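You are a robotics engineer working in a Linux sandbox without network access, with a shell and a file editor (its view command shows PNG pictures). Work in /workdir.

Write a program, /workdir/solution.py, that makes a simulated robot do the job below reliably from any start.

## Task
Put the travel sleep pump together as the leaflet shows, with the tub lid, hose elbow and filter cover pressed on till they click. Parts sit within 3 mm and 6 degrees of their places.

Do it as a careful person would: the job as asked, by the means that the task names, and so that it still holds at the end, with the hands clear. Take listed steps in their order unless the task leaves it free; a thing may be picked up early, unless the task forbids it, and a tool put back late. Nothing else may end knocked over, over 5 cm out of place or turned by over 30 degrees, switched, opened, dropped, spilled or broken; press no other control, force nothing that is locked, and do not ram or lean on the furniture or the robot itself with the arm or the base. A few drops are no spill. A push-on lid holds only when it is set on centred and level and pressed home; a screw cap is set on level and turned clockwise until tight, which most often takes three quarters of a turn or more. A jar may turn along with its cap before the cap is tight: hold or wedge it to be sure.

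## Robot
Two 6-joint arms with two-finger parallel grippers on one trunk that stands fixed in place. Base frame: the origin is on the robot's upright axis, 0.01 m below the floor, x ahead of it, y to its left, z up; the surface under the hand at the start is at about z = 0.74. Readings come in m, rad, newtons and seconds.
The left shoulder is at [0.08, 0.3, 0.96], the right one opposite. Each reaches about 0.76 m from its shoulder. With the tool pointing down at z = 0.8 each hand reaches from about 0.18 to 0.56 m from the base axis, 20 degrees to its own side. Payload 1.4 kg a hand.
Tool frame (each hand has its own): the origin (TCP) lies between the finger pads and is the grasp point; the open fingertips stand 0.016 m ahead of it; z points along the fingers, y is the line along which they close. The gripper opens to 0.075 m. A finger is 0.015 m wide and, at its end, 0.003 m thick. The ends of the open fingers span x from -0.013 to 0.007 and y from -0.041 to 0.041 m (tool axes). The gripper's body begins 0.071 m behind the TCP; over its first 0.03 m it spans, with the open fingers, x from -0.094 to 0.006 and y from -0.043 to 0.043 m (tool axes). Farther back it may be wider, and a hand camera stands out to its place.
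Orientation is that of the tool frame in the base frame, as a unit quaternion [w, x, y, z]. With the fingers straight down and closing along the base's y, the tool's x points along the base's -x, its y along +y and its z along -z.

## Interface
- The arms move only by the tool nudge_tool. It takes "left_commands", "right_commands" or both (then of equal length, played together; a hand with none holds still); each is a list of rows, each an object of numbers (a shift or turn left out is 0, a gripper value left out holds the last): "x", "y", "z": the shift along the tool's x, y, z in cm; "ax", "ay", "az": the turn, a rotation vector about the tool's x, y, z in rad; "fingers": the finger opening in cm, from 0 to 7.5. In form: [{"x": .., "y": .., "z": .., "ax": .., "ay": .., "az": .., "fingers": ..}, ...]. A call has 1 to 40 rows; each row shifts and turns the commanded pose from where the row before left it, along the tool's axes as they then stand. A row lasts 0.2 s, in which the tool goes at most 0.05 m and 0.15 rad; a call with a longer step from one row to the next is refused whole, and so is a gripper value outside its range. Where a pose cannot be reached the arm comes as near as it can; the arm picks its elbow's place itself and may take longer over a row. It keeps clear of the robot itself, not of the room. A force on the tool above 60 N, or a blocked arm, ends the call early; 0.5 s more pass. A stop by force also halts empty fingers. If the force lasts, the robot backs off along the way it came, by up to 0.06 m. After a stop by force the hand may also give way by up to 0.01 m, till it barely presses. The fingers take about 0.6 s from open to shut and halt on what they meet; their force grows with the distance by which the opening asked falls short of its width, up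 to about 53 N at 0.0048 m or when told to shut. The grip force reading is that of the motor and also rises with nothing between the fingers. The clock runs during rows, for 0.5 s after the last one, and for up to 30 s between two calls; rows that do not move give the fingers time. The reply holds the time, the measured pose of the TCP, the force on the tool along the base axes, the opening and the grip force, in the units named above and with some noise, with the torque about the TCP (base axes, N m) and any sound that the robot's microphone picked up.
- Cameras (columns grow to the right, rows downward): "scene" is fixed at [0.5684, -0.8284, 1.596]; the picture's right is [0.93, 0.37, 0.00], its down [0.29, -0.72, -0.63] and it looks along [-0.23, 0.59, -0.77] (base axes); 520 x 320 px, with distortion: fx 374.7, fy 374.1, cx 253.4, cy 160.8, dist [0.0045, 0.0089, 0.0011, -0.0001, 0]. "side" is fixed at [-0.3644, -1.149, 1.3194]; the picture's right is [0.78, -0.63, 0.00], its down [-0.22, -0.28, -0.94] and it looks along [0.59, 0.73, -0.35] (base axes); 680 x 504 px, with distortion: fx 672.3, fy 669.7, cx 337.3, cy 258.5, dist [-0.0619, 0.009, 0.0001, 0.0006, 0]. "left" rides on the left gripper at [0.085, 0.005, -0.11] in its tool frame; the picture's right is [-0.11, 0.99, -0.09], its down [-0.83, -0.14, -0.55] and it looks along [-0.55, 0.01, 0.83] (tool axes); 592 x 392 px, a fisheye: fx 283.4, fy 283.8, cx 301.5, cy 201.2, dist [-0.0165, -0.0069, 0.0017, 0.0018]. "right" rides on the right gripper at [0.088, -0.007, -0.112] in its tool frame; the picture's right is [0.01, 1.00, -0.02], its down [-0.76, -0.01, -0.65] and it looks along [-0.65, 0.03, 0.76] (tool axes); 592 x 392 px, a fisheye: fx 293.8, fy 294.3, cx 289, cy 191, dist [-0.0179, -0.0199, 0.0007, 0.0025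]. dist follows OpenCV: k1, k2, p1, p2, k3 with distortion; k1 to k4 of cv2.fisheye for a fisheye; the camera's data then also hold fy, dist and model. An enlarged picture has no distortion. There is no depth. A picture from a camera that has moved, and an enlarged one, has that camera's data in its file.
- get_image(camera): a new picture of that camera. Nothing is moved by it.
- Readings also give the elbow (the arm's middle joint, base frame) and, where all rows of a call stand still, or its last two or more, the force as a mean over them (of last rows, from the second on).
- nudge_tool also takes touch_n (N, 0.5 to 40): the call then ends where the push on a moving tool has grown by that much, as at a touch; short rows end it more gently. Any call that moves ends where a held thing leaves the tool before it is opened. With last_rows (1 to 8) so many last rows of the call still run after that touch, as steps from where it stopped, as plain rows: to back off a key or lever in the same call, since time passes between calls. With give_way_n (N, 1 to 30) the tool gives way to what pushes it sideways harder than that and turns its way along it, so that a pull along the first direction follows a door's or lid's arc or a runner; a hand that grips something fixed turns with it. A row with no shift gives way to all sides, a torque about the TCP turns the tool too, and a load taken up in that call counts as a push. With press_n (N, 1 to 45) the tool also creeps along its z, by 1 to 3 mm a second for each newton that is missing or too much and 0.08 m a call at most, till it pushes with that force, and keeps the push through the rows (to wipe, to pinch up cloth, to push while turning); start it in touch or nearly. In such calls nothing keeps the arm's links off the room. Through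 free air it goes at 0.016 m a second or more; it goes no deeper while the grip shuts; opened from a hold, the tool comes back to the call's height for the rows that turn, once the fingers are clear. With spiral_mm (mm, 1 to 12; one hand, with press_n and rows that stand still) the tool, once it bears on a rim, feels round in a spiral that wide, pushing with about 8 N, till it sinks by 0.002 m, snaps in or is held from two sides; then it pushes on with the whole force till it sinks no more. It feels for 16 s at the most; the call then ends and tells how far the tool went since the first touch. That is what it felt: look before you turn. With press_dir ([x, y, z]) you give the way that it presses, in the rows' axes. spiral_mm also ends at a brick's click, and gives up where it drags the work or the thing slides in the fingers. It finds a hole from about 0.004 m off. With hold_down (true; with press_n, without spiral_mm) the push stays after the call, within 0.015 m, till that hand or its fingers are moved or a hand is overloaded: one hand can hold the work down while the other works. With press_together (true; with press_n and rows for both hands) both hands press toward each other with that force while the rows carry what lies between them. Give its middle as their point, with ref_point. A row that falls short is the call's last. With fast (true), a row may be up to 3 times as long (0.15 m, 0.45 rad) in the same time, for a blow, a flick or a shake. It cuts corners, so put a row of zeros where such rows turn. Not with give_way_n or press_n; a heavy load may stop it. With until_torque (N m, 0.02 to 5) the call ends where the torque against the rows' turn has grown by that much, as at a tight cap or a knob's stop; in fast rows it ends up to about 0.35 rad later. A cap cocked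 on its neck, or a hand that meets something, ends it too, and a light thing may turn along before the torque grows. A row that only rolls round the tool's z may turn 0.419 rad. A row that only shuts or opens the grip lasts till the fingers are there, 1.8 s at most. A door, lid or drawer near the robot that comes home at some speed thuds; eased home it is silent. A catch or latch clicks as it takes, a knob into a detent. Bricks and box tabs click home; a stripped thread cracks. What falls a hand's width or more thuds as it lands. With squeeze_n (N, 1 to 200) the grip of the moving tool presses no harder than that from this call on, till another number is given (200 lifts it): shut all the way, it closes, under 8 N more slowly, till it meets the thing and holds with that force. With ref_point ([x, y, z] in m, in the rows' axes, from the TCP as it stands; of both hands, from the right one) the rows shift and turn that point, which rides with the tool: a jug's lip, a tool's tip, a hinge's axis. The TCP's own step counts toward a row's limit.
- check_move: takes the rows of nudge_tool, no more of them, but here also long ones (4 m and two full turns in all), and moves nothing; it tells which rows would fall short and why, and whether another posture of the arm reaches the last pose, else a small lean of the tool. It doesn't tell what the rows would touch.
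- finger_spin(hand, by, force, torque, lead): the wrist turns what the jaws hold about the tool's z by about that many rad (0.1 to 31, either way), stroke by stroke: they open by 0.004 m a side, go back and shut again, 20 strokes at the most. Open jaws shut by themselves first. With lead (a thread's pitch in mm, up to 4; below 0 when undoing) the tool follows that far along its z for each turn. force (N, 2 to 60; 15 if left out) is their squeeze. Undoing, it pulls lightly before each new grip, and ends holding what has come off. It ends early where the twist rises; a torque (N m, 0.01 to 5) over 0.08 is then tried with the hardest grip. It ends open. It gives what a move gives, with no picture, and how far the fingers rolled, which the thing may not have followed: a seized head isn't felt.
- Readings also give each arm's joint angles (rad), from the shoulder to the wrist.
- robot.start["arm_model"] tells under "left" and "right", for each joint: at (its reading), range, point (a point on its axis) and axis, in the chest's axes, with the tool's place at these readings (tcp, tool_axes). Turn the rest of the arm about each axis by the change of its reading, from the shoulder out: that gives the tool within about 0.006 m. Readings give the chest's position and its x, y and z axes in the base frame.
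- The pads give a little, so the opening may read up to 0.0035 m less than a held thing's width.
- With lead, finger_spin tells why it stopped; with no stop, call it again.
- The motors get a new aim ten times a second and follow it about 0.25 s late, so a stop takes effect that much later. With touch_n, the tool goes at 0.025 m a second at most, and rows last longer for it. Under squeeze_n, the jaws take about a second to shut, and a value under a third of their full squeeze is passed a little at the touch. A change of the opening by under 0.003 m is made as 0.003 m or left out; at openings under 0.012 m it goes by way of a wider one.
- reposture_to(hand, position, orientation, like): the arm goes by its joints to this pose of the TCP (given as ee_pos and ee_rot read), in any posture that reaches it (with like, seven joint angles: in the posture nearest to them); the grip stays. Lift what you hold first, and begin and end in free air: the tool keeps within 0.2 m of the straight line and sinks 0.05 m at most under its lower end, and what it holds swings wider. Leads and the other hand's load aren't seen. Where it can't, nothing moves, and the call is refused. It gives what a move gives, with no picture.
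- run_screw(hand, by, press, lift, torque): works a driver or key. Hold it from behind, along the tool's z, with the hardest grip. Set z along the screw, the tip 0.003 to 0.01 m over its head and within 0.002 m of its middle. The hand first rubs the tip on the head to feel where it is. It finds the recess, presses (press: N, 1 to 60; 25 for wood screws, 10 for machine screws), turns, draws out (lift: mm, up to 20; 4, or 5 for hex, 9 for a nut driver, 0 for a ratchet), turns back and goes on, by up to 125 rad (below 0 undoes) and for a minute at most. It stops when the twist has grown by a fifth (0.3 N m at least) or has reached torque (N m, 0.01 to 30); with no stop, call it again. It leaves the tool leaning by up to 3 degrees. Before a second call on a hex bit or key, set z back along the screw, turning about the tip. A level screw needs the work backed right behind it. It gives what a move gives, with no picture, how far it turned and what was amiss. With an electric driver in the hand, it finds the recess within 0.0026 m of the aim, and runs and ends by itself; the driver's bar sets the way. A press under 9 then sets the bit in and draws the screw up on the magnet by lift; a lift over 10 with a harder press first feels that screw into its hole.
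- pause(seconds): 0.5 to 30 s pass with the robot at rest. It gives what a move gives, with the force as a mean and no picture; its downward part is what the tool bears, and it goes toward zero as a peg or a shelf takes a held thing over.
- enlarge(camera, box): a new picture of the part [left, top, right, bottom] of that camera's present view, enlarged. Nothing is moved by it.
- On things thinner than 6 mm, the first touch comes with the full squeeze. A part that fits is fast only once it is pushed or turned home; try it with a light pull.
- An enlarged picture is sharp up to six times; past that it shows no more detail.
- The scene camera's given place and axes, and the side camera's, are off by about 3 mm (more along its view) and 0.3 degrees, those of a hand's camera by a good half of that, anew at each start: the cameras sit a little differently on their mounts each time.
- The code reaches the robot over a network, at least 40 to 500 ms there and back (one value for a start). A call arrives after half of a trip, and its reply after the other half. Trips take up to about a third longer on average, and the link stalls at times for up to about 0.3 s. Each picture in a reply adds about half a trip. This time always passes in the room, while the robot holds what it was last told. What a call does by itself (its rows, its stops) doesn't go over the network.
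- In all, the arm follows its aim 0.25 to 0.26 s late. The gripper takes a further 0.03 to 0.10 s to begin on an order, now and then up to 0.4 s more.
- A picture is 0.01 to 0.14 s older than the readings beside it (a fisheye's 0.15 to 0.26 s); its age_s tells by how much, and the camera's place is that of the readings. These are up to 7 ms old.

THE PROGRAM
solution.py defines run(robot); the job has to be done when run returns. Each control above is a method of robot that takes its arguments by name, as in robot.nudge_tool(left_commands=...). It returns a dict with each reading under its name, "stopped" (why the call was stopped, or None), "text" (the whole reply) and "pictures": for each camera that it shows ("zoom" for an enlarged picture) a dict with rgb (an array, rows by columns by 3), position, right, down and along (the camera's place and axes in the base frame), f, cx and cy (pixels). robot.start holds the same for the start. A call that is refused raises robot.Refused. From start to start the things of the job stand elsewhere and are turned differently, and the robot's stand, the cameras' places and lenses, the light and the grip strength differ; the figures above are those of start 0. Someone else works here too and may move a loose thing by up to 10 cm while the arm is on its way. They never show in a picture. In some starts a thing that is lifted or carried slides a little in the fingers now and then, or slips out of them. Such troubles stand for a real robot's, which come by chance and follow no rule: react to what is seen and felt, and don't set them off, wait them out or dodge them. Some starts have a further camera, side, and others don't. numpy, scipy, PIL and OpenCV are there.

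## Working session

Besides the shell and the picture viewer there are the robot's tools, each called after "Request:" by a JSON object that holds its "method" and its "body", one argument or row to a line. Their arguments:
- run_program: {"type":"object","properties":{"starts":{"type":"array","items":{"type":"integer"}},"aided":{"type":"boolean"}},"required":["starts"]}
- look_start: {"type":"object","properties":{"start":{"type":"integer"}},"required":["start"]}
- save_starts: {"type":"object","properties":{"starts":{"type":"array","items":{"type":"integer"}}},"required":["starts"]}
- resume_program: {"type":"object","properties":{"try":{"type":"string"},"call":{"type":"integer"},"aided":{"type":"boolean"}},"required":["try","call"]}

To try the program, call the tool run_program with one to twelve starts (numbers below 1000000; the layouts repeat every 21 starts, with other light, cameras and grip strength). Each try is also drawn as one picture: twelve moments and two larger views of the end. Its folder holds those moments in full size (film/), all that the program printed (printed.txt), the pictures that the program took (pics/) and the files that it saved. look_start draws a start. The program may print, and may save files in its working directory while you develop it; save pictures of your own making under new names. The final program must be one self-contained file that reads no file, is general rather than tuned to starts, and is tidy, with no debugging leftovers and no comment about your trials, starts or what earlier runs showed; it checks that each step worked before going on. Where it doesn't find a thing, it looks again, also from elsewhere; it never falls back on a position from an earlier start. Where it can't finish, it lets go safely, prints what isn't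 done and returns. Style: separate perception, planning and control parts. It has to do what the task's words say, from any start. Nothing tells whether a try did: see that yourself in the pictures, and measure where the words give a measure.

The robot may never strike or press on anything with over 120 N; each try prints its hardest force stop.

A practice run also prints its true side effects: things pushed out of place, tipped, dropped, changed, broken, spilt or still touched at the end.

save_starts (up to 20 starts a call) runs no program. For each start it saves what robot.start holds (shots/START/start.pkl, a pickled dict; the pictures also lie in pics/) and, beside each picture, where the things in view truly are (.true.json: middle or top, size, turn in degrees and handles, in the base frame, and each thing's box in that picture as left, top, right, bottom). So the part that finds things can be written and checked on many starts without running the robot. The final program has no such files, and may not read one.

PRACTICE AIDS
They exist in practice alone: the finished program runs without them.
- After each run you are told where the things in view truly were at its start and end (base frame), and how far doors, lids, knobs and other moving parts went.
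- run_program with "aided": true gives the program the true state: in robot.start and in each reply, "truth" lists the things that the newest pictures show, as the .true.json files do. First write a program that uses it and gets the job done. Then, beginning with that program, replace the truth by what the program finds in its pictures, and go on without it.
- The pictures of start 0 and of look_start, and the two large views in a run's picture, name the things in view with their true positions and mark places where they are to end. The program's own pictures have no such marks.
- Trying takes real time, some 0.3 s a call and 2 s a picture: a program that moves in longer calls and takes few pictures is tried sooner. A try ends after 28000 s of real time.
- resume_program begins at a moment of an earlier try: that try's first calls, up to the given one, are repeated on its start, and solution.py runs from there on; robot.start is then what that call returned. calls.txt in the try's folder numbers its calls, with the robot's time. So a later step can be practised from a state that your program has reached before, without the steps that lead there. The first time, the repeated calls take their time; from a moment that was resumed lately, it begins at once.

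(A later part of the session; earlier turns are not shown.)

```bash
cd /workdir && cat src/f_*.py src/g_*.py
```

```text
from e_things import *  # build: drop


def spread(shift, angle):
    """The covariance of a small motion (three shifts, three turns) with these deviations."""
    return np.diag(np.concatenate([np.broadcast_to(shift, 3), np.broadcast_to(angle, 3)]) ** 2)


def surprise(motion, doubt):
    return motion @ np.linalg.solve(doubt, motion)


class Body:
    """A shape at a size and a pose. Small motions of a body turn about its pivot, in outer axes."""

    def __init__(self, shape, scale, frame):
        self.shape, self.scale, self.pose = shape, scale, frame

    def at(self, frame):
        return Body(self.shape, self.scale, frame)

    def pivot(self):
        return apply(self.pose, self.shape.middle * self.scale)

    def points(self):
        return apply(self.pose, self.shape.points * self.scale)

    def blocks(self):
        return carry_planes(self.pose, self.shape.blocks * (1, 1, 1, self.scale))

    def moved(self, motion):
        return self.at(small_motion(motion, self.pivot()) @ self.pose)


def small_motion(motion, pivot):
    rotation = turn(motion[3:])
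    return pose(pivot + motion[:3] - rotation @ pivot, rotation)


class Contour:
    """Evenly spread points on those edges of a body that a picture should show."""

    def __init__(self, picture, body, blocks, count, cropped=True):
        shape = body.shape
        eye = picture.pose[:3, 3]
        sight = unit(apply(inverse(body.pose), eye) / body.scale - shape.ends[:, 0])
        facing = (np.einsum("nfk,nk->nf", shape.faces, sight) > 0).sum(axis=1)
        weights = np.where(facing == 1, shape.weights[:, 0], np.where(facing == 2, shape.weights[:, 1], 0))
        edges = np.flatnonzero(weights if weights.any() else weights + 1)
        ends = apply(body.pose, shape.ends[edges] * body.scale)
        along = ends[:, 1] - ends[:, 0]
        lengths = np.linalg.norm(np.cross(along, unit(ends[:, 0] - eye)), axis=1) + 1e-9
        totals = np.cumsum(lengths)
        stations = (np.arange(count) + 0.5) * totals[-1] / count
        index = np.searchsorted(totals, stations)
        shares = (totals[index] - stations) / lengths[index]
        points = ends[index, 1] - along[index] * shares[:, None]
        pixels = picture.project(points)
        shown = np.all((pixels > 3) & (pixels < picture.size - 4), axis=1) | (not cropped)
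        shown[shown] = ~hidden(eye, points[shown], np.vstack([body.blocks(), blocks]))
        index, self.shares = index[shown], shares[shown]
        self.edges, self.points, self.pixels = edges[index], points[shown], pixels[shown]
        self.weights = weights[self.edges]
        self.tones = np.where(facing[self.edges] == 1, shape.tones[self.edges], 0)
        self.tangents = unit(picture.project(self.points + 1e-4 * unit(along[index])) - self.pixels)
        self.normals = self.tangents[:, ::-1] * (1, -1)
        outward = picture.project(self.points + 1e-4 * shape.outward[self.edges] @ body.pose[:3, :3].T) - self.pixels
        self.normals *= np.where((outward * self.normals).sum(axis=1) < 0, -1, 1)[:, None]
        local = apply(inverse(picture.pose), self.points)
        across = self.normals * picture.focal / local[:, 2:]
        self.pulls = np.column_stack([across, -(across * local[:, :2]).sum(axis=1) / local[:, 2]]) @ picture.pose[:3, :3].T
        self.zoom = np.linalg.norm(self.pulls, axis=1)
        self.pulls /= self.zoom[:, None]
        self.spacing, self.contrast = totals[-1] / count, shape.contrast

    def rates(self, pivot):
        """How far each point goes across its edge, in metres as seen, for a small motion."""
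        return np.hstack([self.pulls, np.cross(self.points - pivot, self.pulls)])

    def profiles(self, picture, reach, steps):
        """The strength (0 to 1) of edges in the picture at even steps across each point, and the steps."""
        offsets = np.linspace(-reach, reach, steps)
        step = offsets[1] - offsets[0]
        if not len(self.points):
            return np.zeros((0, steps), np.float32), offsets
        slopes, floor = picture.slopes(step * np.median(self.zoom))
        centres = self.pixels[:, None] + (self.normals * self.zoom[:, None])[:, None] * offsets[:, None]
        change = 0
        for along in np.linspace(-0.4, 0.4, 5) * min(self.spacing, 4 * MM):
            places = (centres + (self.tangents * (along * self.zoom)[:, None])[:, None]).astype(np.float32)
            for axis in (0, 1):
                change = change + (cv2.remap(slopes[axis], places, None, cv2.INTER_LINEAR)
                                   * self.normals[:, axis, None, None].astype(np.float32) / 5)
        power = np.linalg.norm(change, axis=2)
        power[change[..., 0] * self.tones[:, None] > 0.5 * power] *= 0.15
        return power / (floor * self.contrast), offsets

    def peaks(self, picture, reach, keep=5):
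        """Offsets and strengths (0 to 1) of the clearest edges near each point."""
        power, offsets = self.profiles(picture, reach, 41)
        before, here, after = power[:, :-2], power[:, 1:-1], power[:, 2:]
        heights = np.where((here >= before) & (here > after), here, 0)
        between = 0.5 * (before - after) / np.minimum(before - 2 * here + after, -1e-6)
        places = offsets[1:-1] + np.clip(between, -0.5, 0.5) * (offsets[1] - offsets[0])
        best = np.argsort(-heights, axis=1)[:, :keep]
        heights = np.take_along_axis(heights, best, axis=1)
        strengths = heights ** 2 / (heights ** 2 + 2.0) * (0.6 + 0.4 * heights / (heights[:, :1] + 1e-6))
        return np.take_along_axis(places, best, axis=1), strengths


class Evidence:
    """Edges found near the contours of bodies that move as one, linear in that motion."""

    def __init__(self, views, pivot, reach, count):
        self.contours = [Contour(picture, body, blocks, count) for picture, body, blocks in views]
        found = [contour.peaks(view[0], reach) for contour, view in zip(self.contours, views)]
        self.places = np.vstack([places for places, _ in found]).astype(np.float32)
        self.strengths = np.vstack([strengths for _, strengths in found]).astype(np.float32)
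        self.rates = np.vstack([contour.rates(pivot) for contour in self.contours])
        self.weights = np.concatenate([contour.weights for contour in self.contours])
        self.noise = np.hypot(0.12 * MM, 0.5 / np.concatenate([contour.zoom for contour in self.contours]))

    def _matches(self, motions, width):
        misses = self.places - (motions @ self.rates.T).astype(np.float32)[..., None]
        widths = np.maximum(width, 1.5 * self.noise).astype(np.float32)[:, None]
        return misses, self.strengths * np.exp(-0.5 * np.minimum((misses / widths) ** 2, 60)), widths[:, 0]

    def support(self, motions, width):
        """The share of the contour that lies on edges after each of these motions."""
        return self._matches(motions, width)[1].max(axis=-1) @ self.weights / max(self.weights.sum(), 1e-9)

    def all_round(self, motion, width):
        """Above 0 where most of the contour lies on edges in each direction, and not only along one."""
        normals = np.vstack([contour.normals for contour in self.contours])
        gains = self.weights * (self._matches(motion, width)[1].max(axis=-1) - 0.5) / max(self.weights.sum(), 1e-9)
        return 2 * np.linalg.eigvalsh((normals.T * gains) @ normals)[0]

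    def improve(self, motions, width, prior, prior_information):
        """One robust least-squares step for each motion; also gives the information in the edges."""
        misses, matches, widths = self._matches(motions, width)
        matches = matches * self.strengths
        shares = matches / (matches.sum(axis=-1, keepdims=True) + 0.15)
        worth = self.weights / widths ** 2 * min(1.0, 60 * len(self.contours) / max(len(widths), 1))
        information = (self.rates.T * (shares.sum(axis=-1) * worth)[:, None]) @ self.rates
        pull = ((shares * misses).sum(axis=-1) * worth) @ self.rates + (prior - motions) @ prior_information
        return motions + np.linalg.solve(information + prior_information, pull[..., None])[..., 0], information


class Fit:
    """The motion that lays bodies onto their edges in the pictures.

    `views` holds (picture, body, blocks that may hide it); `doubt` is the covariance of the motion."""

    def __init__(self, views, doubt, pivot=None, count=260):
        self.pivot = views[0][1].pivot() if pivot is None else pivot
        prior_information = np.linalg.inv(doubt)
        rates = np.vstack([Contour(*view, 60).rates(self.pivot) for view in views] + [np.zeros((1, 6))])
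        reach = np.clip(2.5 * np.sqrt(np.percentile(((rates @ doubt) * rates).sum(axis=1), 90)), 2 * MM, 20 * MM)
        random = np.random.default_rng(0)
        total = np.zeros(6)
        scatter = doubt
        while True:
            self.motion = small_motion(total, self.pivot)
            self.evidence = Evidence([(picture, body.at(self.motion @ body.pose), blocks)
                                      for picture, body, blocks in views], self.pivot + total[:3], reach, count)
            tries = random.standard_normal((int(reach / MM * 60), 6)) @ np.linalg.cholesky(scatter).T
            tries = tries[np.argsort(-self.evidence.support(tries, reach / 8))[:len(tries) // 25]]
            tries[-1] = 0
            for width in reach / np.array([6, 8, 10, 14, 18, 18]):
                tries, information = self.evidence.improve(tries, width, -total, prior_information)
            supports = self.evidence.support(tries, reach / 18)
            surprises = (((tries + total) @ prior_information) * (tries + total)).sum(axis=1)
            best = np.argmax(supports - 0.002 * surprises)
            total = total + tries[best]
            if reach <= 1.5 * MM:
                break
            reach = max(reach / 3, 1.5 * MM)
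            rates = self.evidence.rates
            scatter = np.linalg.inv(prior_information + rates.T @ rates / (len(rates) + 1) / (reach / 8) ** 2)
        self.vector = total
        self.motion = small_motion(total, self.pivot)
        self.information = information[best]
        self.support = float(self.evidence.support(tries[best], 0.3 * MM))
        self.all_round = self.evidence.all_round(tries[best], 0.3 * MM)
        self.shown = len(self.evidence.weights) / (count * len(views))
        self.body = views[0][1].at(self.motion @ views[0][1].pose)
from f_fit import *  # build: drop


class Frame:
    """A rigid frame with an uncertain pose in its parent; its six numbers are a small motion about `middle`."""

    size = 6

    def __init__(self, parent, anchor, middle=np.zeros(3)):
        self.parent, self.anchor, self.middle = parent, anchor, middle

    def local(self, change):
        return small_motion(change, apply(self.anchor, self.middle)) @ self.anchor

    def absorb(self, change):
        self.anchor = self.local(change)

    def pose(self):
        return self.parent.pose() @ self.anchor if self.parent else self.anchor


class Arm:
    """An arm's readings, and the errors that lie between them and where the tool truly is."""

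    OFFSETS, SAG, BASE, WOBBLE = (slice(start, start + 6) for start in range(0, 24, 6))
    WOBBLE_SPREAD = np.array([1.5 * MM] * 3 + [0.35 * DEG] * 3)
    SPREAD = np.array([0.02, 0.02, 0.02, 0.05, 0.045, 0.04, 1e-4, 0.03, 0.03, 0.08, 0.08, 1e-4,
                       0.01, 0.004, 0.004, 0.01, 0.015, 0.003, *WOBBLE_SPREAD])
    WEIGHT_AT = np.array([-0.04, 0, -0.1])
    size, parent = len(SPREAD), None

    def __init__(self, name, start):
        self.name = name
        self.kinematics = Kinematics(start["arm_model"][name], np.array(start["chest position"]))
        self.errors = np.zeros(self.size)
        self.posture = self.home = self.kinematics.solve(self.read_tool(start))
        self.opening = start[name + "_opening"]
        self.mount = inverse(self.read_tool(start)) @ Picture(start["pictures"][name]).pose
        self.bulk = Bulk(self.mount)

    def read_tool(self, reply):
        rotation = Rotation.from_quat(np.roll(reply[self.name + "_ee_rot"], -1))
        return pose(reply[self.name + "_ee_pos"], rotation.as_matrix())

    def _slack(self, postures, errors):
        return errors[self.OFFSETS] + errors[self.SAG] * self.kinematics.levers(postures, self.WEIGHT_AT)[..., 2]

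    def frames(self, postures, change=0):
        """The true poses of the tool and of the links at these readings."""
        errors = self.errors + change
        base = small_motion(errors[self.BASE], self.kinematics.foot)
        true = postures + self._slack(postures, errors)
        tools = base @ self.kinematics.forward(true) @ small_motion(errors[self.WOBBLE], np.zeros(3))
        return tools, base @ self.kinematics.links(true)

    def solve(self, tools):
        """The readings at which the tool truly has these poses, and their margins (below 0: out of reach)."""
        base = small_motion(self.errors[self.BASE], self.kinematics.foot)
        true = self.kinematics.solve(inverse(base) @ tools @ inverse(small_motion(self.errors[self.WOBBLE], np.zeros(3))))
        postures = true - self._slack(true - self.errors[self.OFFSETS], self.errors)
        return postures, np.minimum(self.kinematics.margin(postures), self.kinematics.margin(true) + 0.05)

    def local(self, change):
        return self.frames(self.posture, change)[0]

    def absorb(self, change):
        self.errors = self.errors + change

    def pose(self):
        return self.local(0)

    def blocks(self, posture=None):
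        return self.bulk.blocks(*self.frames(self.posture if posture is None else posture), self.opening)

    def skin(self, postures, openings):
        return self.bulk.skin(*self.frames(postures), openings)

    def room_to_itself(self, postures):
        """How much nearer the hand may come to its own upper arm."""
        tools = inverse(self.kinematics.links(postures)[:, 0]) @ self.kinematics.forward(postures)
        planes = np.array(self.bulk.links[0].planes)
        return (apply(tools, self.bulk.outermost) @ planes[:, :3].T - planes[:, 3]).max(axis=2).min(axis=1) - 10 * MM


class World:
    """What is believed of the arms, the cameras and the things: a Kalman filter over all their errors.

    The first number of the state is the size of the things against their nominal one."""

    def __init__(self, start):
        self.scale = 1.0
        self.covariance = np.array([[0.05 ** 2]])
        self.spans = {}
        self.arms = {hand: Arm(hand, start) for hand in HANDS}
        self.cameras, self.things = {}, {}
        for arm in self.arms.values():
            self._enrol(arm, np.diag(arm.SPREAD ** 2))
        for name, data in start["pictures"].items():
            arm = self.arms.get(name)
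            self.cameras[name] = Frame(arm, arm.mount if arm else Picture(data).pose)
            self._enrol(self.cameras[name], spread(2.5 * MM, 0.2 * DEG) if arm else spread(4 * MM, 0.35 * DEG))
        across = np.concatenate([arm.skin(arm.posture[None], WIDEST)[0, :, 1] for arm in self.arms.values()])
        self.free_sides = across.min() - 15 * MM, across.max() + 15 * MM    # no wall stands between these

    def _enrol(self, frame, doubt):
        if frame not in self.spans:
            self.spans[frame] = slice(len(self.covariance), len(self.covariance) + frame.size)
            self.covariance = np.pad(self.covariance, (0, frame.size))
        span = self.spans[frame]
        self.covariance[span], self.covariance[:, span] = 0, 0
        self.covariance[span, span] = doubt

    def put(self, name, frame, doubt, parent=None):
        """Takes a thing to be at this pose from now on, riding on the parent; the doubt is in the parent's axes."""
        thing = self.things.setdefault(name, Frame(None, frame, SHAPES[name].middle * self.size_of(name)))
        thing.parent, thing.anchor = parent, inverse(parent.pose()) @ frame if parent else frame
        self._enrol(thing, doubt)

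    def forget(self, name):
        self.things.pop(name, None)

    def loosen(self, name, doubt):
        span = self.spans[self.things[name]]
        self.covariance[span, span] += doubt

    def size_of(self, name):
        return 1.0 if name == LEAFLET else self.scale

    def body(self, name):
        return Body(SHAPES[name], self.size_of(name), self.things[name].pose())

    def other(self, arm):
        return next(other for other in self.arms.values() if other is not arm)

    def held_by(self, arm):
        return next((name for name, thing in self.things.items() if thing.parent is arm), None)

    def holder(self, name):
        return next((arm for arm in self.arms.values() if self.held_by(arm) == name), None)

    def table_height(self):
        return self.things[PUMP].pose()[2, 3]

    def seats(self, part):
        return self.things[PUMP].pose() @ poses((part.seat + part.symmetries[:, :3, 3]) * self.scale,
                                                part.symmetries[:, :3, :3])

    def nearest_seat(self, part, frame):
        return min(self.seats(part), key=lambda seat: gap(seat, frame)[1])

    def move_arm(self, arm, posture):
        """A new reading. The part of the arm's error that no model explains fades as the joints travel."""
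        kept = math.exp(-np.abs(posture - arm.posture).sum() / 0.8)
        arm.posture = posture
        arm.errors[arm.WOBBLE] *= kept
        wobble = np.arange(len(self.covariance))[self.spans[arm]][arm.WOBBLE]
        self.covariance[wobble] *= kept
        self.covariance[:, wobble] *= kept
        self.covariance[wobble, wobble] += (1 - kept ** 2) * arm.WOBBLE_SPREAD ** 2

    def rates(self, frame, pivot):
        """The small motion of a frame, about the pivot, for a change in each number of the state."""
        rates = np.zeros((6, len(self.covariance)))
        while frame:
            outer = frame.parent.pose() if frame.parent else np.eye(4)
            back = inverse(frame.pose())
            for column, change in enumerate(np.eye(frame.size) * 1e-5, self.spans[frame].start):
                motion = (outer @ frame.local(change) @ back - np.eye(4)) / 1e-5
                rates[:, column] = [*apply(motion, pivot), motion[2, 1], motion[0, 2], motion[1, 0]]
            frame = frame.parent
        return rates

    def seen_rates(self, name, camera):
        """The same for a thing as a camera sees it: a larger thing looks like a nearer one."""
        pivot, eye = self.body(name).pivot(), self.cameras[camera]
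        rates = self.rates(self.things[name], pivot) - self.rates(eye, pivot)
        rates[:3, 0] = (eye.pose() - self.things[name].pose())[:3, 3] / self.scale * (name != LEAFLET)
        return rates

    def doubt(self, rates):
        return rates @ self.covariance @ rates.T

    def learn(self, rates, motion, noise, keep_doubt=False):
        gain = np.linalg.solve(self.doubt(rates) + noise, rates @ self.covariance).T
        change = gain @ motion
        if not keep_doubt:
            rest = np.eye(len(change)) - gain @ rates
            self.covariance = rest @ self.covariance @ rest.T + gain @ noise @ gain.T
        self.scale += change[0]
        for frame, span in self.spans.items():
            frame.absorb(change[span])
```

```bash
cd /workdir && cat src/h_*.py src/i_*.py
```

```text
from g_world import *  # build: drop

NO_BLOCKS = np.zeros((0, 6, 4))
LEAST_SUPPORT = 0.5     # the share of a thing's contour that has to lie on edges for it to count as seen
LEAST_SHOWN = 0.2
MOST_SURPRISE = 40      # in squared standard deviations


class Eyes:
    """Takes pictures and lets the world learn from what they show."""

    def __init__(self, robot, world):
        self.robot, self.world = robot, world
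        self.lenses = {camera: Picture(data) for camera, data in robot.start["pictures"].items()}
        self.casts = {camera: lens.colour_cast() for camera, lens in self.lenses.items()}

    def take(self, camera, box=None):
        if box is None:
            picture = Picture(self.robot.get_image(camera=camera)["pictures"][camera])
        else:
            picture = Picture(self.robot.enlarge(camera=camera, box=[float(side) for side in box])["pictures"]["zoom"])
        if camera in HANDS:
            arm = self.world.arms[camera]
            self.world.move_arm(arm, arm.kinematics.solve(picture.pose @ inverse(arm.mount)))
        picture.camera, picture.cast, picture.pose = camera, self.casts[camera], self.world.cameras[camera].pose()
        picture.screens = np.vstack([arm.blocks() for arm in self.world.arms.values()])
        return picture

    def lens(self, camera):
        self.lenses[camera].pose = self.world.cameras[camera].pose()
        return self.lenses[camera]

    def close_up(self, camera, points, border):
        """An enlarged picture of these points with a border around them."""
        lens = self.lens(camera)
        pixels = np.clip(lens.project(points), 0, lens.size)
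        low, high = pixels.min(axis=0), pixels.max(axis=0)
        border = border * lens.focal[0] / np.linalg.norm(points.mean(axis=0) - lens.pose[:3, 3])
        half = np.minimum(np.maximum((high - low) / 2 + border, lens.size / 12), (190, lens.size[1] / 2))
        middle = np.clip((low + high) / 2, half, lens.size - half)
        return self.take(camera, [*(middle - half), *(middle + half)])

    def blocks(self, without=None):
        """The bulk of all that may hide a thing."""
        return np.vstack([arm.blocks() for arm in self.world.arms.values()]
                         + [self.world.body(name).blocks() for name, thing in self.world.things.items()
                            if name != without])

    def share_in_view(self, camera, name):
        return len(Contour(self.lens(camera), self.world.body(name), self.blocks(name), 100).points) / 100

    def _learn(self, fit, doubt, rates, eye, radius):
        """Hands a fit to the filter, unless it is too weak or too far from what was expected."""
        if fit.shown < LEAST_SHOWN or fit.support < LEAST_SUPPORT:
            return False
        information = fit.information + np.linalg.inv(spread(0.1, 1))
        motion = np.linalg.solve(information, (fit.information + np.linalg.inv(doubt)) @ fit.vector)
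        sight = np.pad(fit.pivot - eye, (0, 3))
        noise = (np.linalg.inv(information) + np.outer(sight, sight) * (0.15 * MM / radius) ** 2
                 + spread(0.15 * MM + 0.0003 * np.linalg.norm(sight), 0.25 * MM / radius))
        if surprise(motion, self.world.doubt(rates) + noise) > MOST_SURPRISE:
            return False
        self.world.learn(rates, motion, noise)
        return True

    def measure(self, picture, name, doubt=None):
        """Fits a thing to a picture; tells whether it was seen where it should be."""
        picture.pose = self.world.cameras[picture.camera].pose()
        body, rates = self.world.body(name), self.world.seen_rates(name, picture.camera)
        if doubt is None:
            doubt = 2 * self.world.doubt(rates) + spread(0.7 * MM, 0.5 * DEG)
        fit = Fit([(picture, body, self.blocks(name))], doubt)
        return self._learn(fit, doubt, rates, picture.pose[:3, 3], body.shape.radius)

    def look_at(self, name, cameras):
        """Measures a thing with those of the cameras that face it. Tells whether any saw it; None if none could."""
        seen = []
        for camera in cameras:
            if camera in self.lenses and self.share_in_view(camera, name) > LEAST_SHOWN:
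                seen.append(self.measure(self.close_up(camera, self.world.body(name).points(), 20 * MM), name))
        return any(seen) if seen else None

    def find_own_fingers(self, hand):
        """Measures how the hand's camera truly sits, by where it sees the fingertips."""
        arm, camera = self.world.arms[hand], self.world.cameras[hand]
        shape = fingertip_shape(arm.opening)
        picture = self.close_up(hand, apply(arm.pose(), shape.points), 8 * MM)
        picture.pose = camera.pose()
        pivot = arm.pose()[:3, 3]
        rates = self.world.rates(arm, pivot) - self.world.rates(camera, pivot)
        doubt = 2 * self.world.doubt(rates)
        fit = Fit([(picture, Body(shape, 1.0, arm.pose()), NO_BLOCKS)], doubt, pivot)
        return self._learn(fit, doubt, rates, picture.pose[:3, 3], shape.radius)
from h_eyes import *  # build: drop

DIRECTIONS = 8
MOVED = spread([0.08, 0.08, 0], [0, 0, 3 * DEG])    # what someone else may do to a thing


def colour_mask(picture, bounds):
    return cv2.inRange(picture.colours(), *np.array(bounds, float)) // 255


def edge_maps(picture, shape, tolerance):
    """For each direction, how much it looks as if an edge of the shape ran within `tolerance` pixels."""
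    (along_x, along_y), floor = picture.slopes(0.5 * tolerance)
    xx, yy, xy = (np.einsum("ijk,ijk->ij", *pair) for pair in ((along_x, along_x), (along_y, along_y), (along_x, along_y)))
    power, angle = xx + yy, np.arctan2(2 * xy, xx - yy)
    strength = power / (power + 4 * (floor * shape.contrast) ** 2) * (power > 0.6 * cv2.dilate(power, None))
    disc = cv2.getStructuringElement(cv2.MORPH_ELLIPSE, (2 * round(0.7 * tolerance) + 1,) * 2)
    maps = np.dstack([cv2.dilate(strength * np.maximum(np.cos(angle - 2 * math.pi * step / DIRECTIONS), 0) ** 2, disc)
                      for step in range(DIRECTIONS)])
    maps = cv2.GaussianBlur(maps, (0, 0), 0.4 * tolerance)
    clutter = cv2.GaussianBlur(maps.mean(axis=2), (0, 0), 2 * tolerance)[..., None]
    coloured = cv2.dilate(colour_mask(picture, shape.colour), disc, iterations=2)[..., None]
    return ((maps - 0.5 * clutter + 0.3) * (0.3 + 0.7 * coloured) * 190).clip(0, 255).astype(np.uint8)


def headings(shape, rotation, height, span=(0, 2 * math.pi)):
    """Poses over the origin in which a resting shape is tried."""
    count = math.ceil((span[1] - span[0]) * shape.radius / (2.4 * search_grain(shape)))
    return poses(height * UP, turns(2, np.linspace(*span, count, endpoint=False)) @ rotation)


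def search_grain(shape):
    return max(2 * MM, shape.radius / 28)


def match_tile(picture, maps, bodies, centre, count):
    """For each body, how well its contour meets edges when it is shifted to each point of a square grid."""
    grain = search_grain(bodies[0].shape)
    contours = [Contour(picture, body.at(shifted(body.pose, centre)), NO_BLOCKS, 70, cropped=False) for body in bodies]
    cells = [np.round((contour.points - centre) / grain).astype(int) for contour in contours]
    low, high = np.vstack(cells).min(axis=0), np.vstack(cells).max(axis=0)
    z, x, y = np.mgrid[low[2]:high[2] + 1, low[0] - count:high[0] + count + 1, low[1] - count:high[1] + count + 1]
    pixels = np.round(picture.project(np.stack([x, y, z], axis=-1) * grain + centre)).astype(int)
    columns, rows = np.moveaxis(np.clip(pixels, -1, picture.size), -1, 0)
    unseen = np.pad(maps, ((0, 1), (0, 1), (0, 0)), constant_values=80)
    windows = np.lib.stride_tricks.sliding_window_view(np.moveaxis(unseen[rows, columns], -1, 0).copy(),
                                                       (2 * count + 1,) * 2, axis=(2, 3))
    for contour, cell in zip(contours, cells):
        directions = np.round(np.arctan2(*contour.normals.T[::-1]) * DIRECTIONS / math.pi).astype(int) % DIRECTIONS
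        x, y, z = (cell - low).T
        slimness = max(0.3 - np.linalg.eigvalsh(contour.normals.T @ contour.normals)[0] / len(cell), 0)
        yield windows[directions, z, x, y].sum(axis=0, dtype=np.uint16) / (190 * len(cell)) - slimness


def likely_places(picture, bodies, area, blocks, wanted):
    """The few level shifts of the bodies, into the area (two corners), that best meet the edges: (score, body)."""
    shape, eye = bodies[0].shape, picture.pose[:3, 3]
    grain, level = search_grain(shape), np.mean([body.pivot()[2] for body in bodies])
    distance = np.linalg.norm([*np.mean(area, axis=0), level] - eye)
    maps = edge_maps(picture, shape, max(grain * picture.focal[0] / distance, 1))
    extent = np.ptp(area, axis=0)
    tiles = np.ceil(extent / (0.35 * distance)).astype(int)
    count = math.ceil((extent / tiles).max() / grain / 2)
    found = []
    for tile in np.ndindex(*tiles):
        centre = np.append(area[0] + extent * np.add(tile, 0.5) / tiles, 0)
        if unit(centre + level * UP - eye) @ picture.pose[:3, 2] > 0.35:
            for body, scores in zip(bodies, match_tile(picture, maps, bodies, centre, count)):
                peaks = np.argwhere(scores == cv2.dilate(scores, np.ones((9, 9))))
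                found += [(scores[tuple(peak)], body.at(shifted(body.pose, centre + np.append(peak - count, 0) * grain)))
                          for peak in peaks[np.argsort(-scores[tuple(peaks.T)])[:2]]]
    places = []
    for score, body in sorted(found, key=lambda entry: -entry[0]):
        if len(places) == wanted or score < 0.5:
            break
        if (not any(alike(body, other) for _, other in places) and has_room(body, blocks)
                and hidden(eye, body.points(), blocks).mean() < 0.6):
            places.append((score, body))
    return places


def has_room(body, blocks):
    """Whether a body can be where it is without lying in something else."""
    foot = body.pose[None, :3, 3] + 3 * MM * UP
    return np.mean(block_distances(blocks, body.points()) < 0) < 0.2 and block_distances(blocks, foot)[0] > 0


def alike(first, second):
    distance, angle = gap(first.pose, second.pose)
    return distance < 4 * search_grain(first.shape) and angle < 20 * DEG


def doubt_of_place(picture, body, tilt):
    """How far a body that was matched in one picture may be from the truth."""
    grain, sight = search_grain(body.shape), np.pad(body.pivot() - picture.pose[:3, 3], (0, 3))
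    return spread(grain, [tilt, tilt, 1.5 * grain / body.shape.radius]) + np.outer(sight, sight) * 0.025 ** 2


def colour_share(picture, fit):
    """How much of a fitted contour has the shape's own colour beside it."""
    contour, mask = fit.evidence.contours[0], colour_mask(picture, fit.body.shape.colour)
    beside = contour.normals * np.maximum(1.5 * MM * contour.zoom, 2.5)[:, None]
    return cv2.remap(mask, np.float32([contour.pixels + beside, contour.pixels - beside]), None,
                     cv2.INTER_NEAREST).max(axis=0).mean()


def square(middle, half):
    return np.array([np.subtract(middle[:2], half), np.add(middle[:2], half)])


def level_points(area, height):
    """A grid over an area at one height."""
    return np.array([(x, y, height) for x, y in itertools.product(*np.linspace(*area, 7).T)])


class View:
    """Pictures of a piece of the table from one place: one of the whole and one of each quarter."""

    def __init__(self, eyes, camera, area, quarters=True):
        areas, half = [area], np.ptp(area, axis=0) / 4
        if quarters:
            areas += [square(area.mean(axis=0) + half * corner, half) for corner in itertools.product((1, -1), (1, -1))]
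        height = eyes.world.table_height() + 25 * MM
        self.shots = [(eyes.close_up(camera, level_points(piece, height), 30 * MM), piece) for piece in areas]

    def shots_for(self, shape):
        return self.shots[:1] if shape.radius > 0.1 else self.shots[1:]

    def pictures_of(self, body):
        def outside(shot):
            return np.max((shot[1] - body.pivot()[:2]) * [[1], [-1]])

        shot = min(self.shots_for(body.shape), key=outside)
        return [shot[0]] if outside(shot) < body.shape.radius / 2 else []


class Claim:
    """A guess at where a thing is, refined by one picture after another. Each that should show it has a vote."""

    CAMERA_DOUBT = spread(2.5 * MM, 0.4 * DEG)

    def __init__(self, name, body, doubt, pictures, blocks):
        self.name, self.body, self.pictures, self.votes = name, body, pictures, []
        for picture in pictures:
            screens = np.vstack([blocks, picture.screens])
            if sum(self.votes) < 0 or len(Contour(picture, self.body, screens, 50).points) < 18:
                continue
            both = doubt + self.CAMERA_DOUBT
            fit = Fit([(picture, self.body, screens)], both, count=160)
            self.votes.append(fit.shown and min(fit.support - 0.5, 2 * fit.all_round) * math.sqrt(fit.shown)
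                              - 0.5 * max(0.65 - colour_share(picture, fit), 0))
            if self.votes[-1] > 0:
                share = doubt @ np.linalg.inv(both)
                doubt = doubt - share @ (both - np.linalg.inv(fit.information + np.linalg.inv(both))) @ share.T
                self.body = self.body.moved(share @ fit.vector)

    def weight(self):
        """What the votes come to; one picture alone proves nothing."""
        return sum(self.votes) * (sum(vote > 0.03 for vote in self.votes) >= 2)


class Finder:
    """Finds things whose place is not known."""

    TABLE_HEIGHT = 0.74

    def __init__(self, world, eyes):
        self.world, self.eyes = world, eyes

    def _adopt_pump(self, picture, seen):
        """Brings the belief into line with the pump as it was seen; it may have been moved since it was seen last."""
        world, noise = self.world, spread(1 * MM, 0.3 * DEG)
        for _ in range(2):
            body, eye = world.body(PUMP), world.cameras[picture.camera].pose()
            local = inverse(picture.pose) @ seen.pose
            target = body.at(eye @ pose(local[:3, 3] * body.scale / seen.scale, local[:3, :3]))
            motion = [*target.pivot() - body.pivot(), *turn_vector(target.pose[:3, :3] @ body.pose[:3, :3].T)]
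            rates = world.seen_rates(PUMP, picture.camera)
            stayed, moved = (surprise(motion, world.doubt(rates) + noise + extra) for extra in (0, MOVED))
            if moved > MOST_SURPRISE:
                return False
            if stayed > moved + 12:
                world.loosen(PUMP, MOVED)
            world.learn(rates, motion, noise / 9, keep_doubt=True)
        return self.eyes.measure(picture, PUMP, spread(1.5 * MM, 0.7 * DEG))

    def _stances(self, name, any_face):
        """The poses over the origin in which a thing may rest."""
        shape, table = SHAPES[name], self.world.table_height()
        part = next((part for part in PARTS if part.name == name), None)
        if part is None:
            return headings(shape, np.eye(3), table, (-0.7, 0.7) if name == LEAFLET else (0, 2 * math.pi))
        stances = []
        for rotation, height, steadiness in part.rests:
            if any_face or rotation[2, 2] > 0.9 or rotation[2, 2] > -0.5 and part.topples and steadiness > 0.35:
                repeats = np.sum(rotation[2] @ part.symmetries[:, :3, :3] @ rotation[2] > 0.9)
                stances += list(headings(shape, rotation, table + 9 * MM + height, (0, 2 * math.pi / repeats)))
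        return stances

    def _claims(self, name, views, any_face, blocks):
        bodies = [Body(SHAPES[name], self.world.size_of(name), frame) for frame in self._stances(name, any_face)]
        places = [(score, body, picture, view) for view in views for picture, area in view.shots_for(SHAPES[name])
                  for score, body in likely_places(picture, bodies, area, np.vstack([blocks, picture.screens]), 4)]
        claims = []
        for _, body, picture, view in sorted(places, key=lambda place: -place[0])[:20]:
            if not any(claim.weight() > 0.5 and alike(claim.body, body) for claim in claims):
                doubt = doubt_of_place(picture, body, (0.5 if name in STANDING_FLAT else 5) * DEG)
                others = [each for other in views if other is not view for each in other.pictures_of(body)]
                claims.append(Claim(name, body, doubt, [picture, *others], blocks))
        return claims

    def find(self, names, views, any_face=False):
        """Places one of these things, which look alike, where the views agree best; tells whether they do."""
        world = self.world
        blocks = np.vstack([world.body(name).blocks() for name in world.things])
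        best = max((claim for name in names for claim in self._claims(name, views, any_face, blocks)),
                   key=Claim.weight, default=None)
        if best is None or best.weight() < 0.28:
            return False
        if best.name in BOARDS:
            best = max((Claim(name, Body(SHAPES[name], world.scale, best.body.pose @ level_pose((0, 0, 0), heading)),
                              spread(MM, 0.3 * DEG), best.pictures, blocks)
                        for name in names for heading in (0, math.pi)), key=Claim.weight)
        if best.name in STANDING_FLAT:
            world.put(best.name, level_pose((*best.body.pose[:2, 3], world.table_height()), heading_of(best.body.pose)),
                      spread([3 * MM, 3 * MM, MM], [0.1 * DEG, 0.1 * DEG, DEG]))
        else:
            world.put(best.name, best.body.pose, spread(3 * MM, 2 * DEG))
        return True

    def find_pump(self, picture, area):
        """Finds the pump with a camera whose own pose may be far off, and so learns that pose."""
        world, shape = self.world, SHAPES[PUMP]
        known = PUMP in world.things
        table = world.table_height() if known else self.TABLE_HEIGHT
        span = heading_of(world.body(PUMP).pose) + np.array([-0.15, 0.2]) if known else (0, 2 * math.pi)
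        frames = np.vstack([headings(shape, np.eye(3), table + share * (picture.pose[2, 3] - table), span)
                            for share in (-0.1, -0.05, 0, 0.05, 0.1)])
        blocks, tilt = self.eyes.blocks(PUMP), (3 if picture.camera in HANDS else 0.5) * DEG
        fits = [Fit([(picture, body, blocks)], doubt_of_place(picture, body, tilt))
                for _, body in likely_places(picture, [Body(shape, world.scale, frame) for frame in frames], area, blocks, 5)]
        fit = max((fit for fit in fits if fit.shown > 0.3 and fit.support > 0.6),
                  key=lambda fit: fit.support + 0.1 * fit.shown, default=None)
        if fit is None:
            return False
        if not known:
            world.put(PUMP, level_pose((*fit.body.pose[:2, 3], table), heading_of(fit.body.pose)),
                      spread([0.1, 0.1, 0.015], [0.05 * DEG, 0.05 * DEG, 20 * DEG]))
        return self._adopt_pump(picture, fit.body)
```

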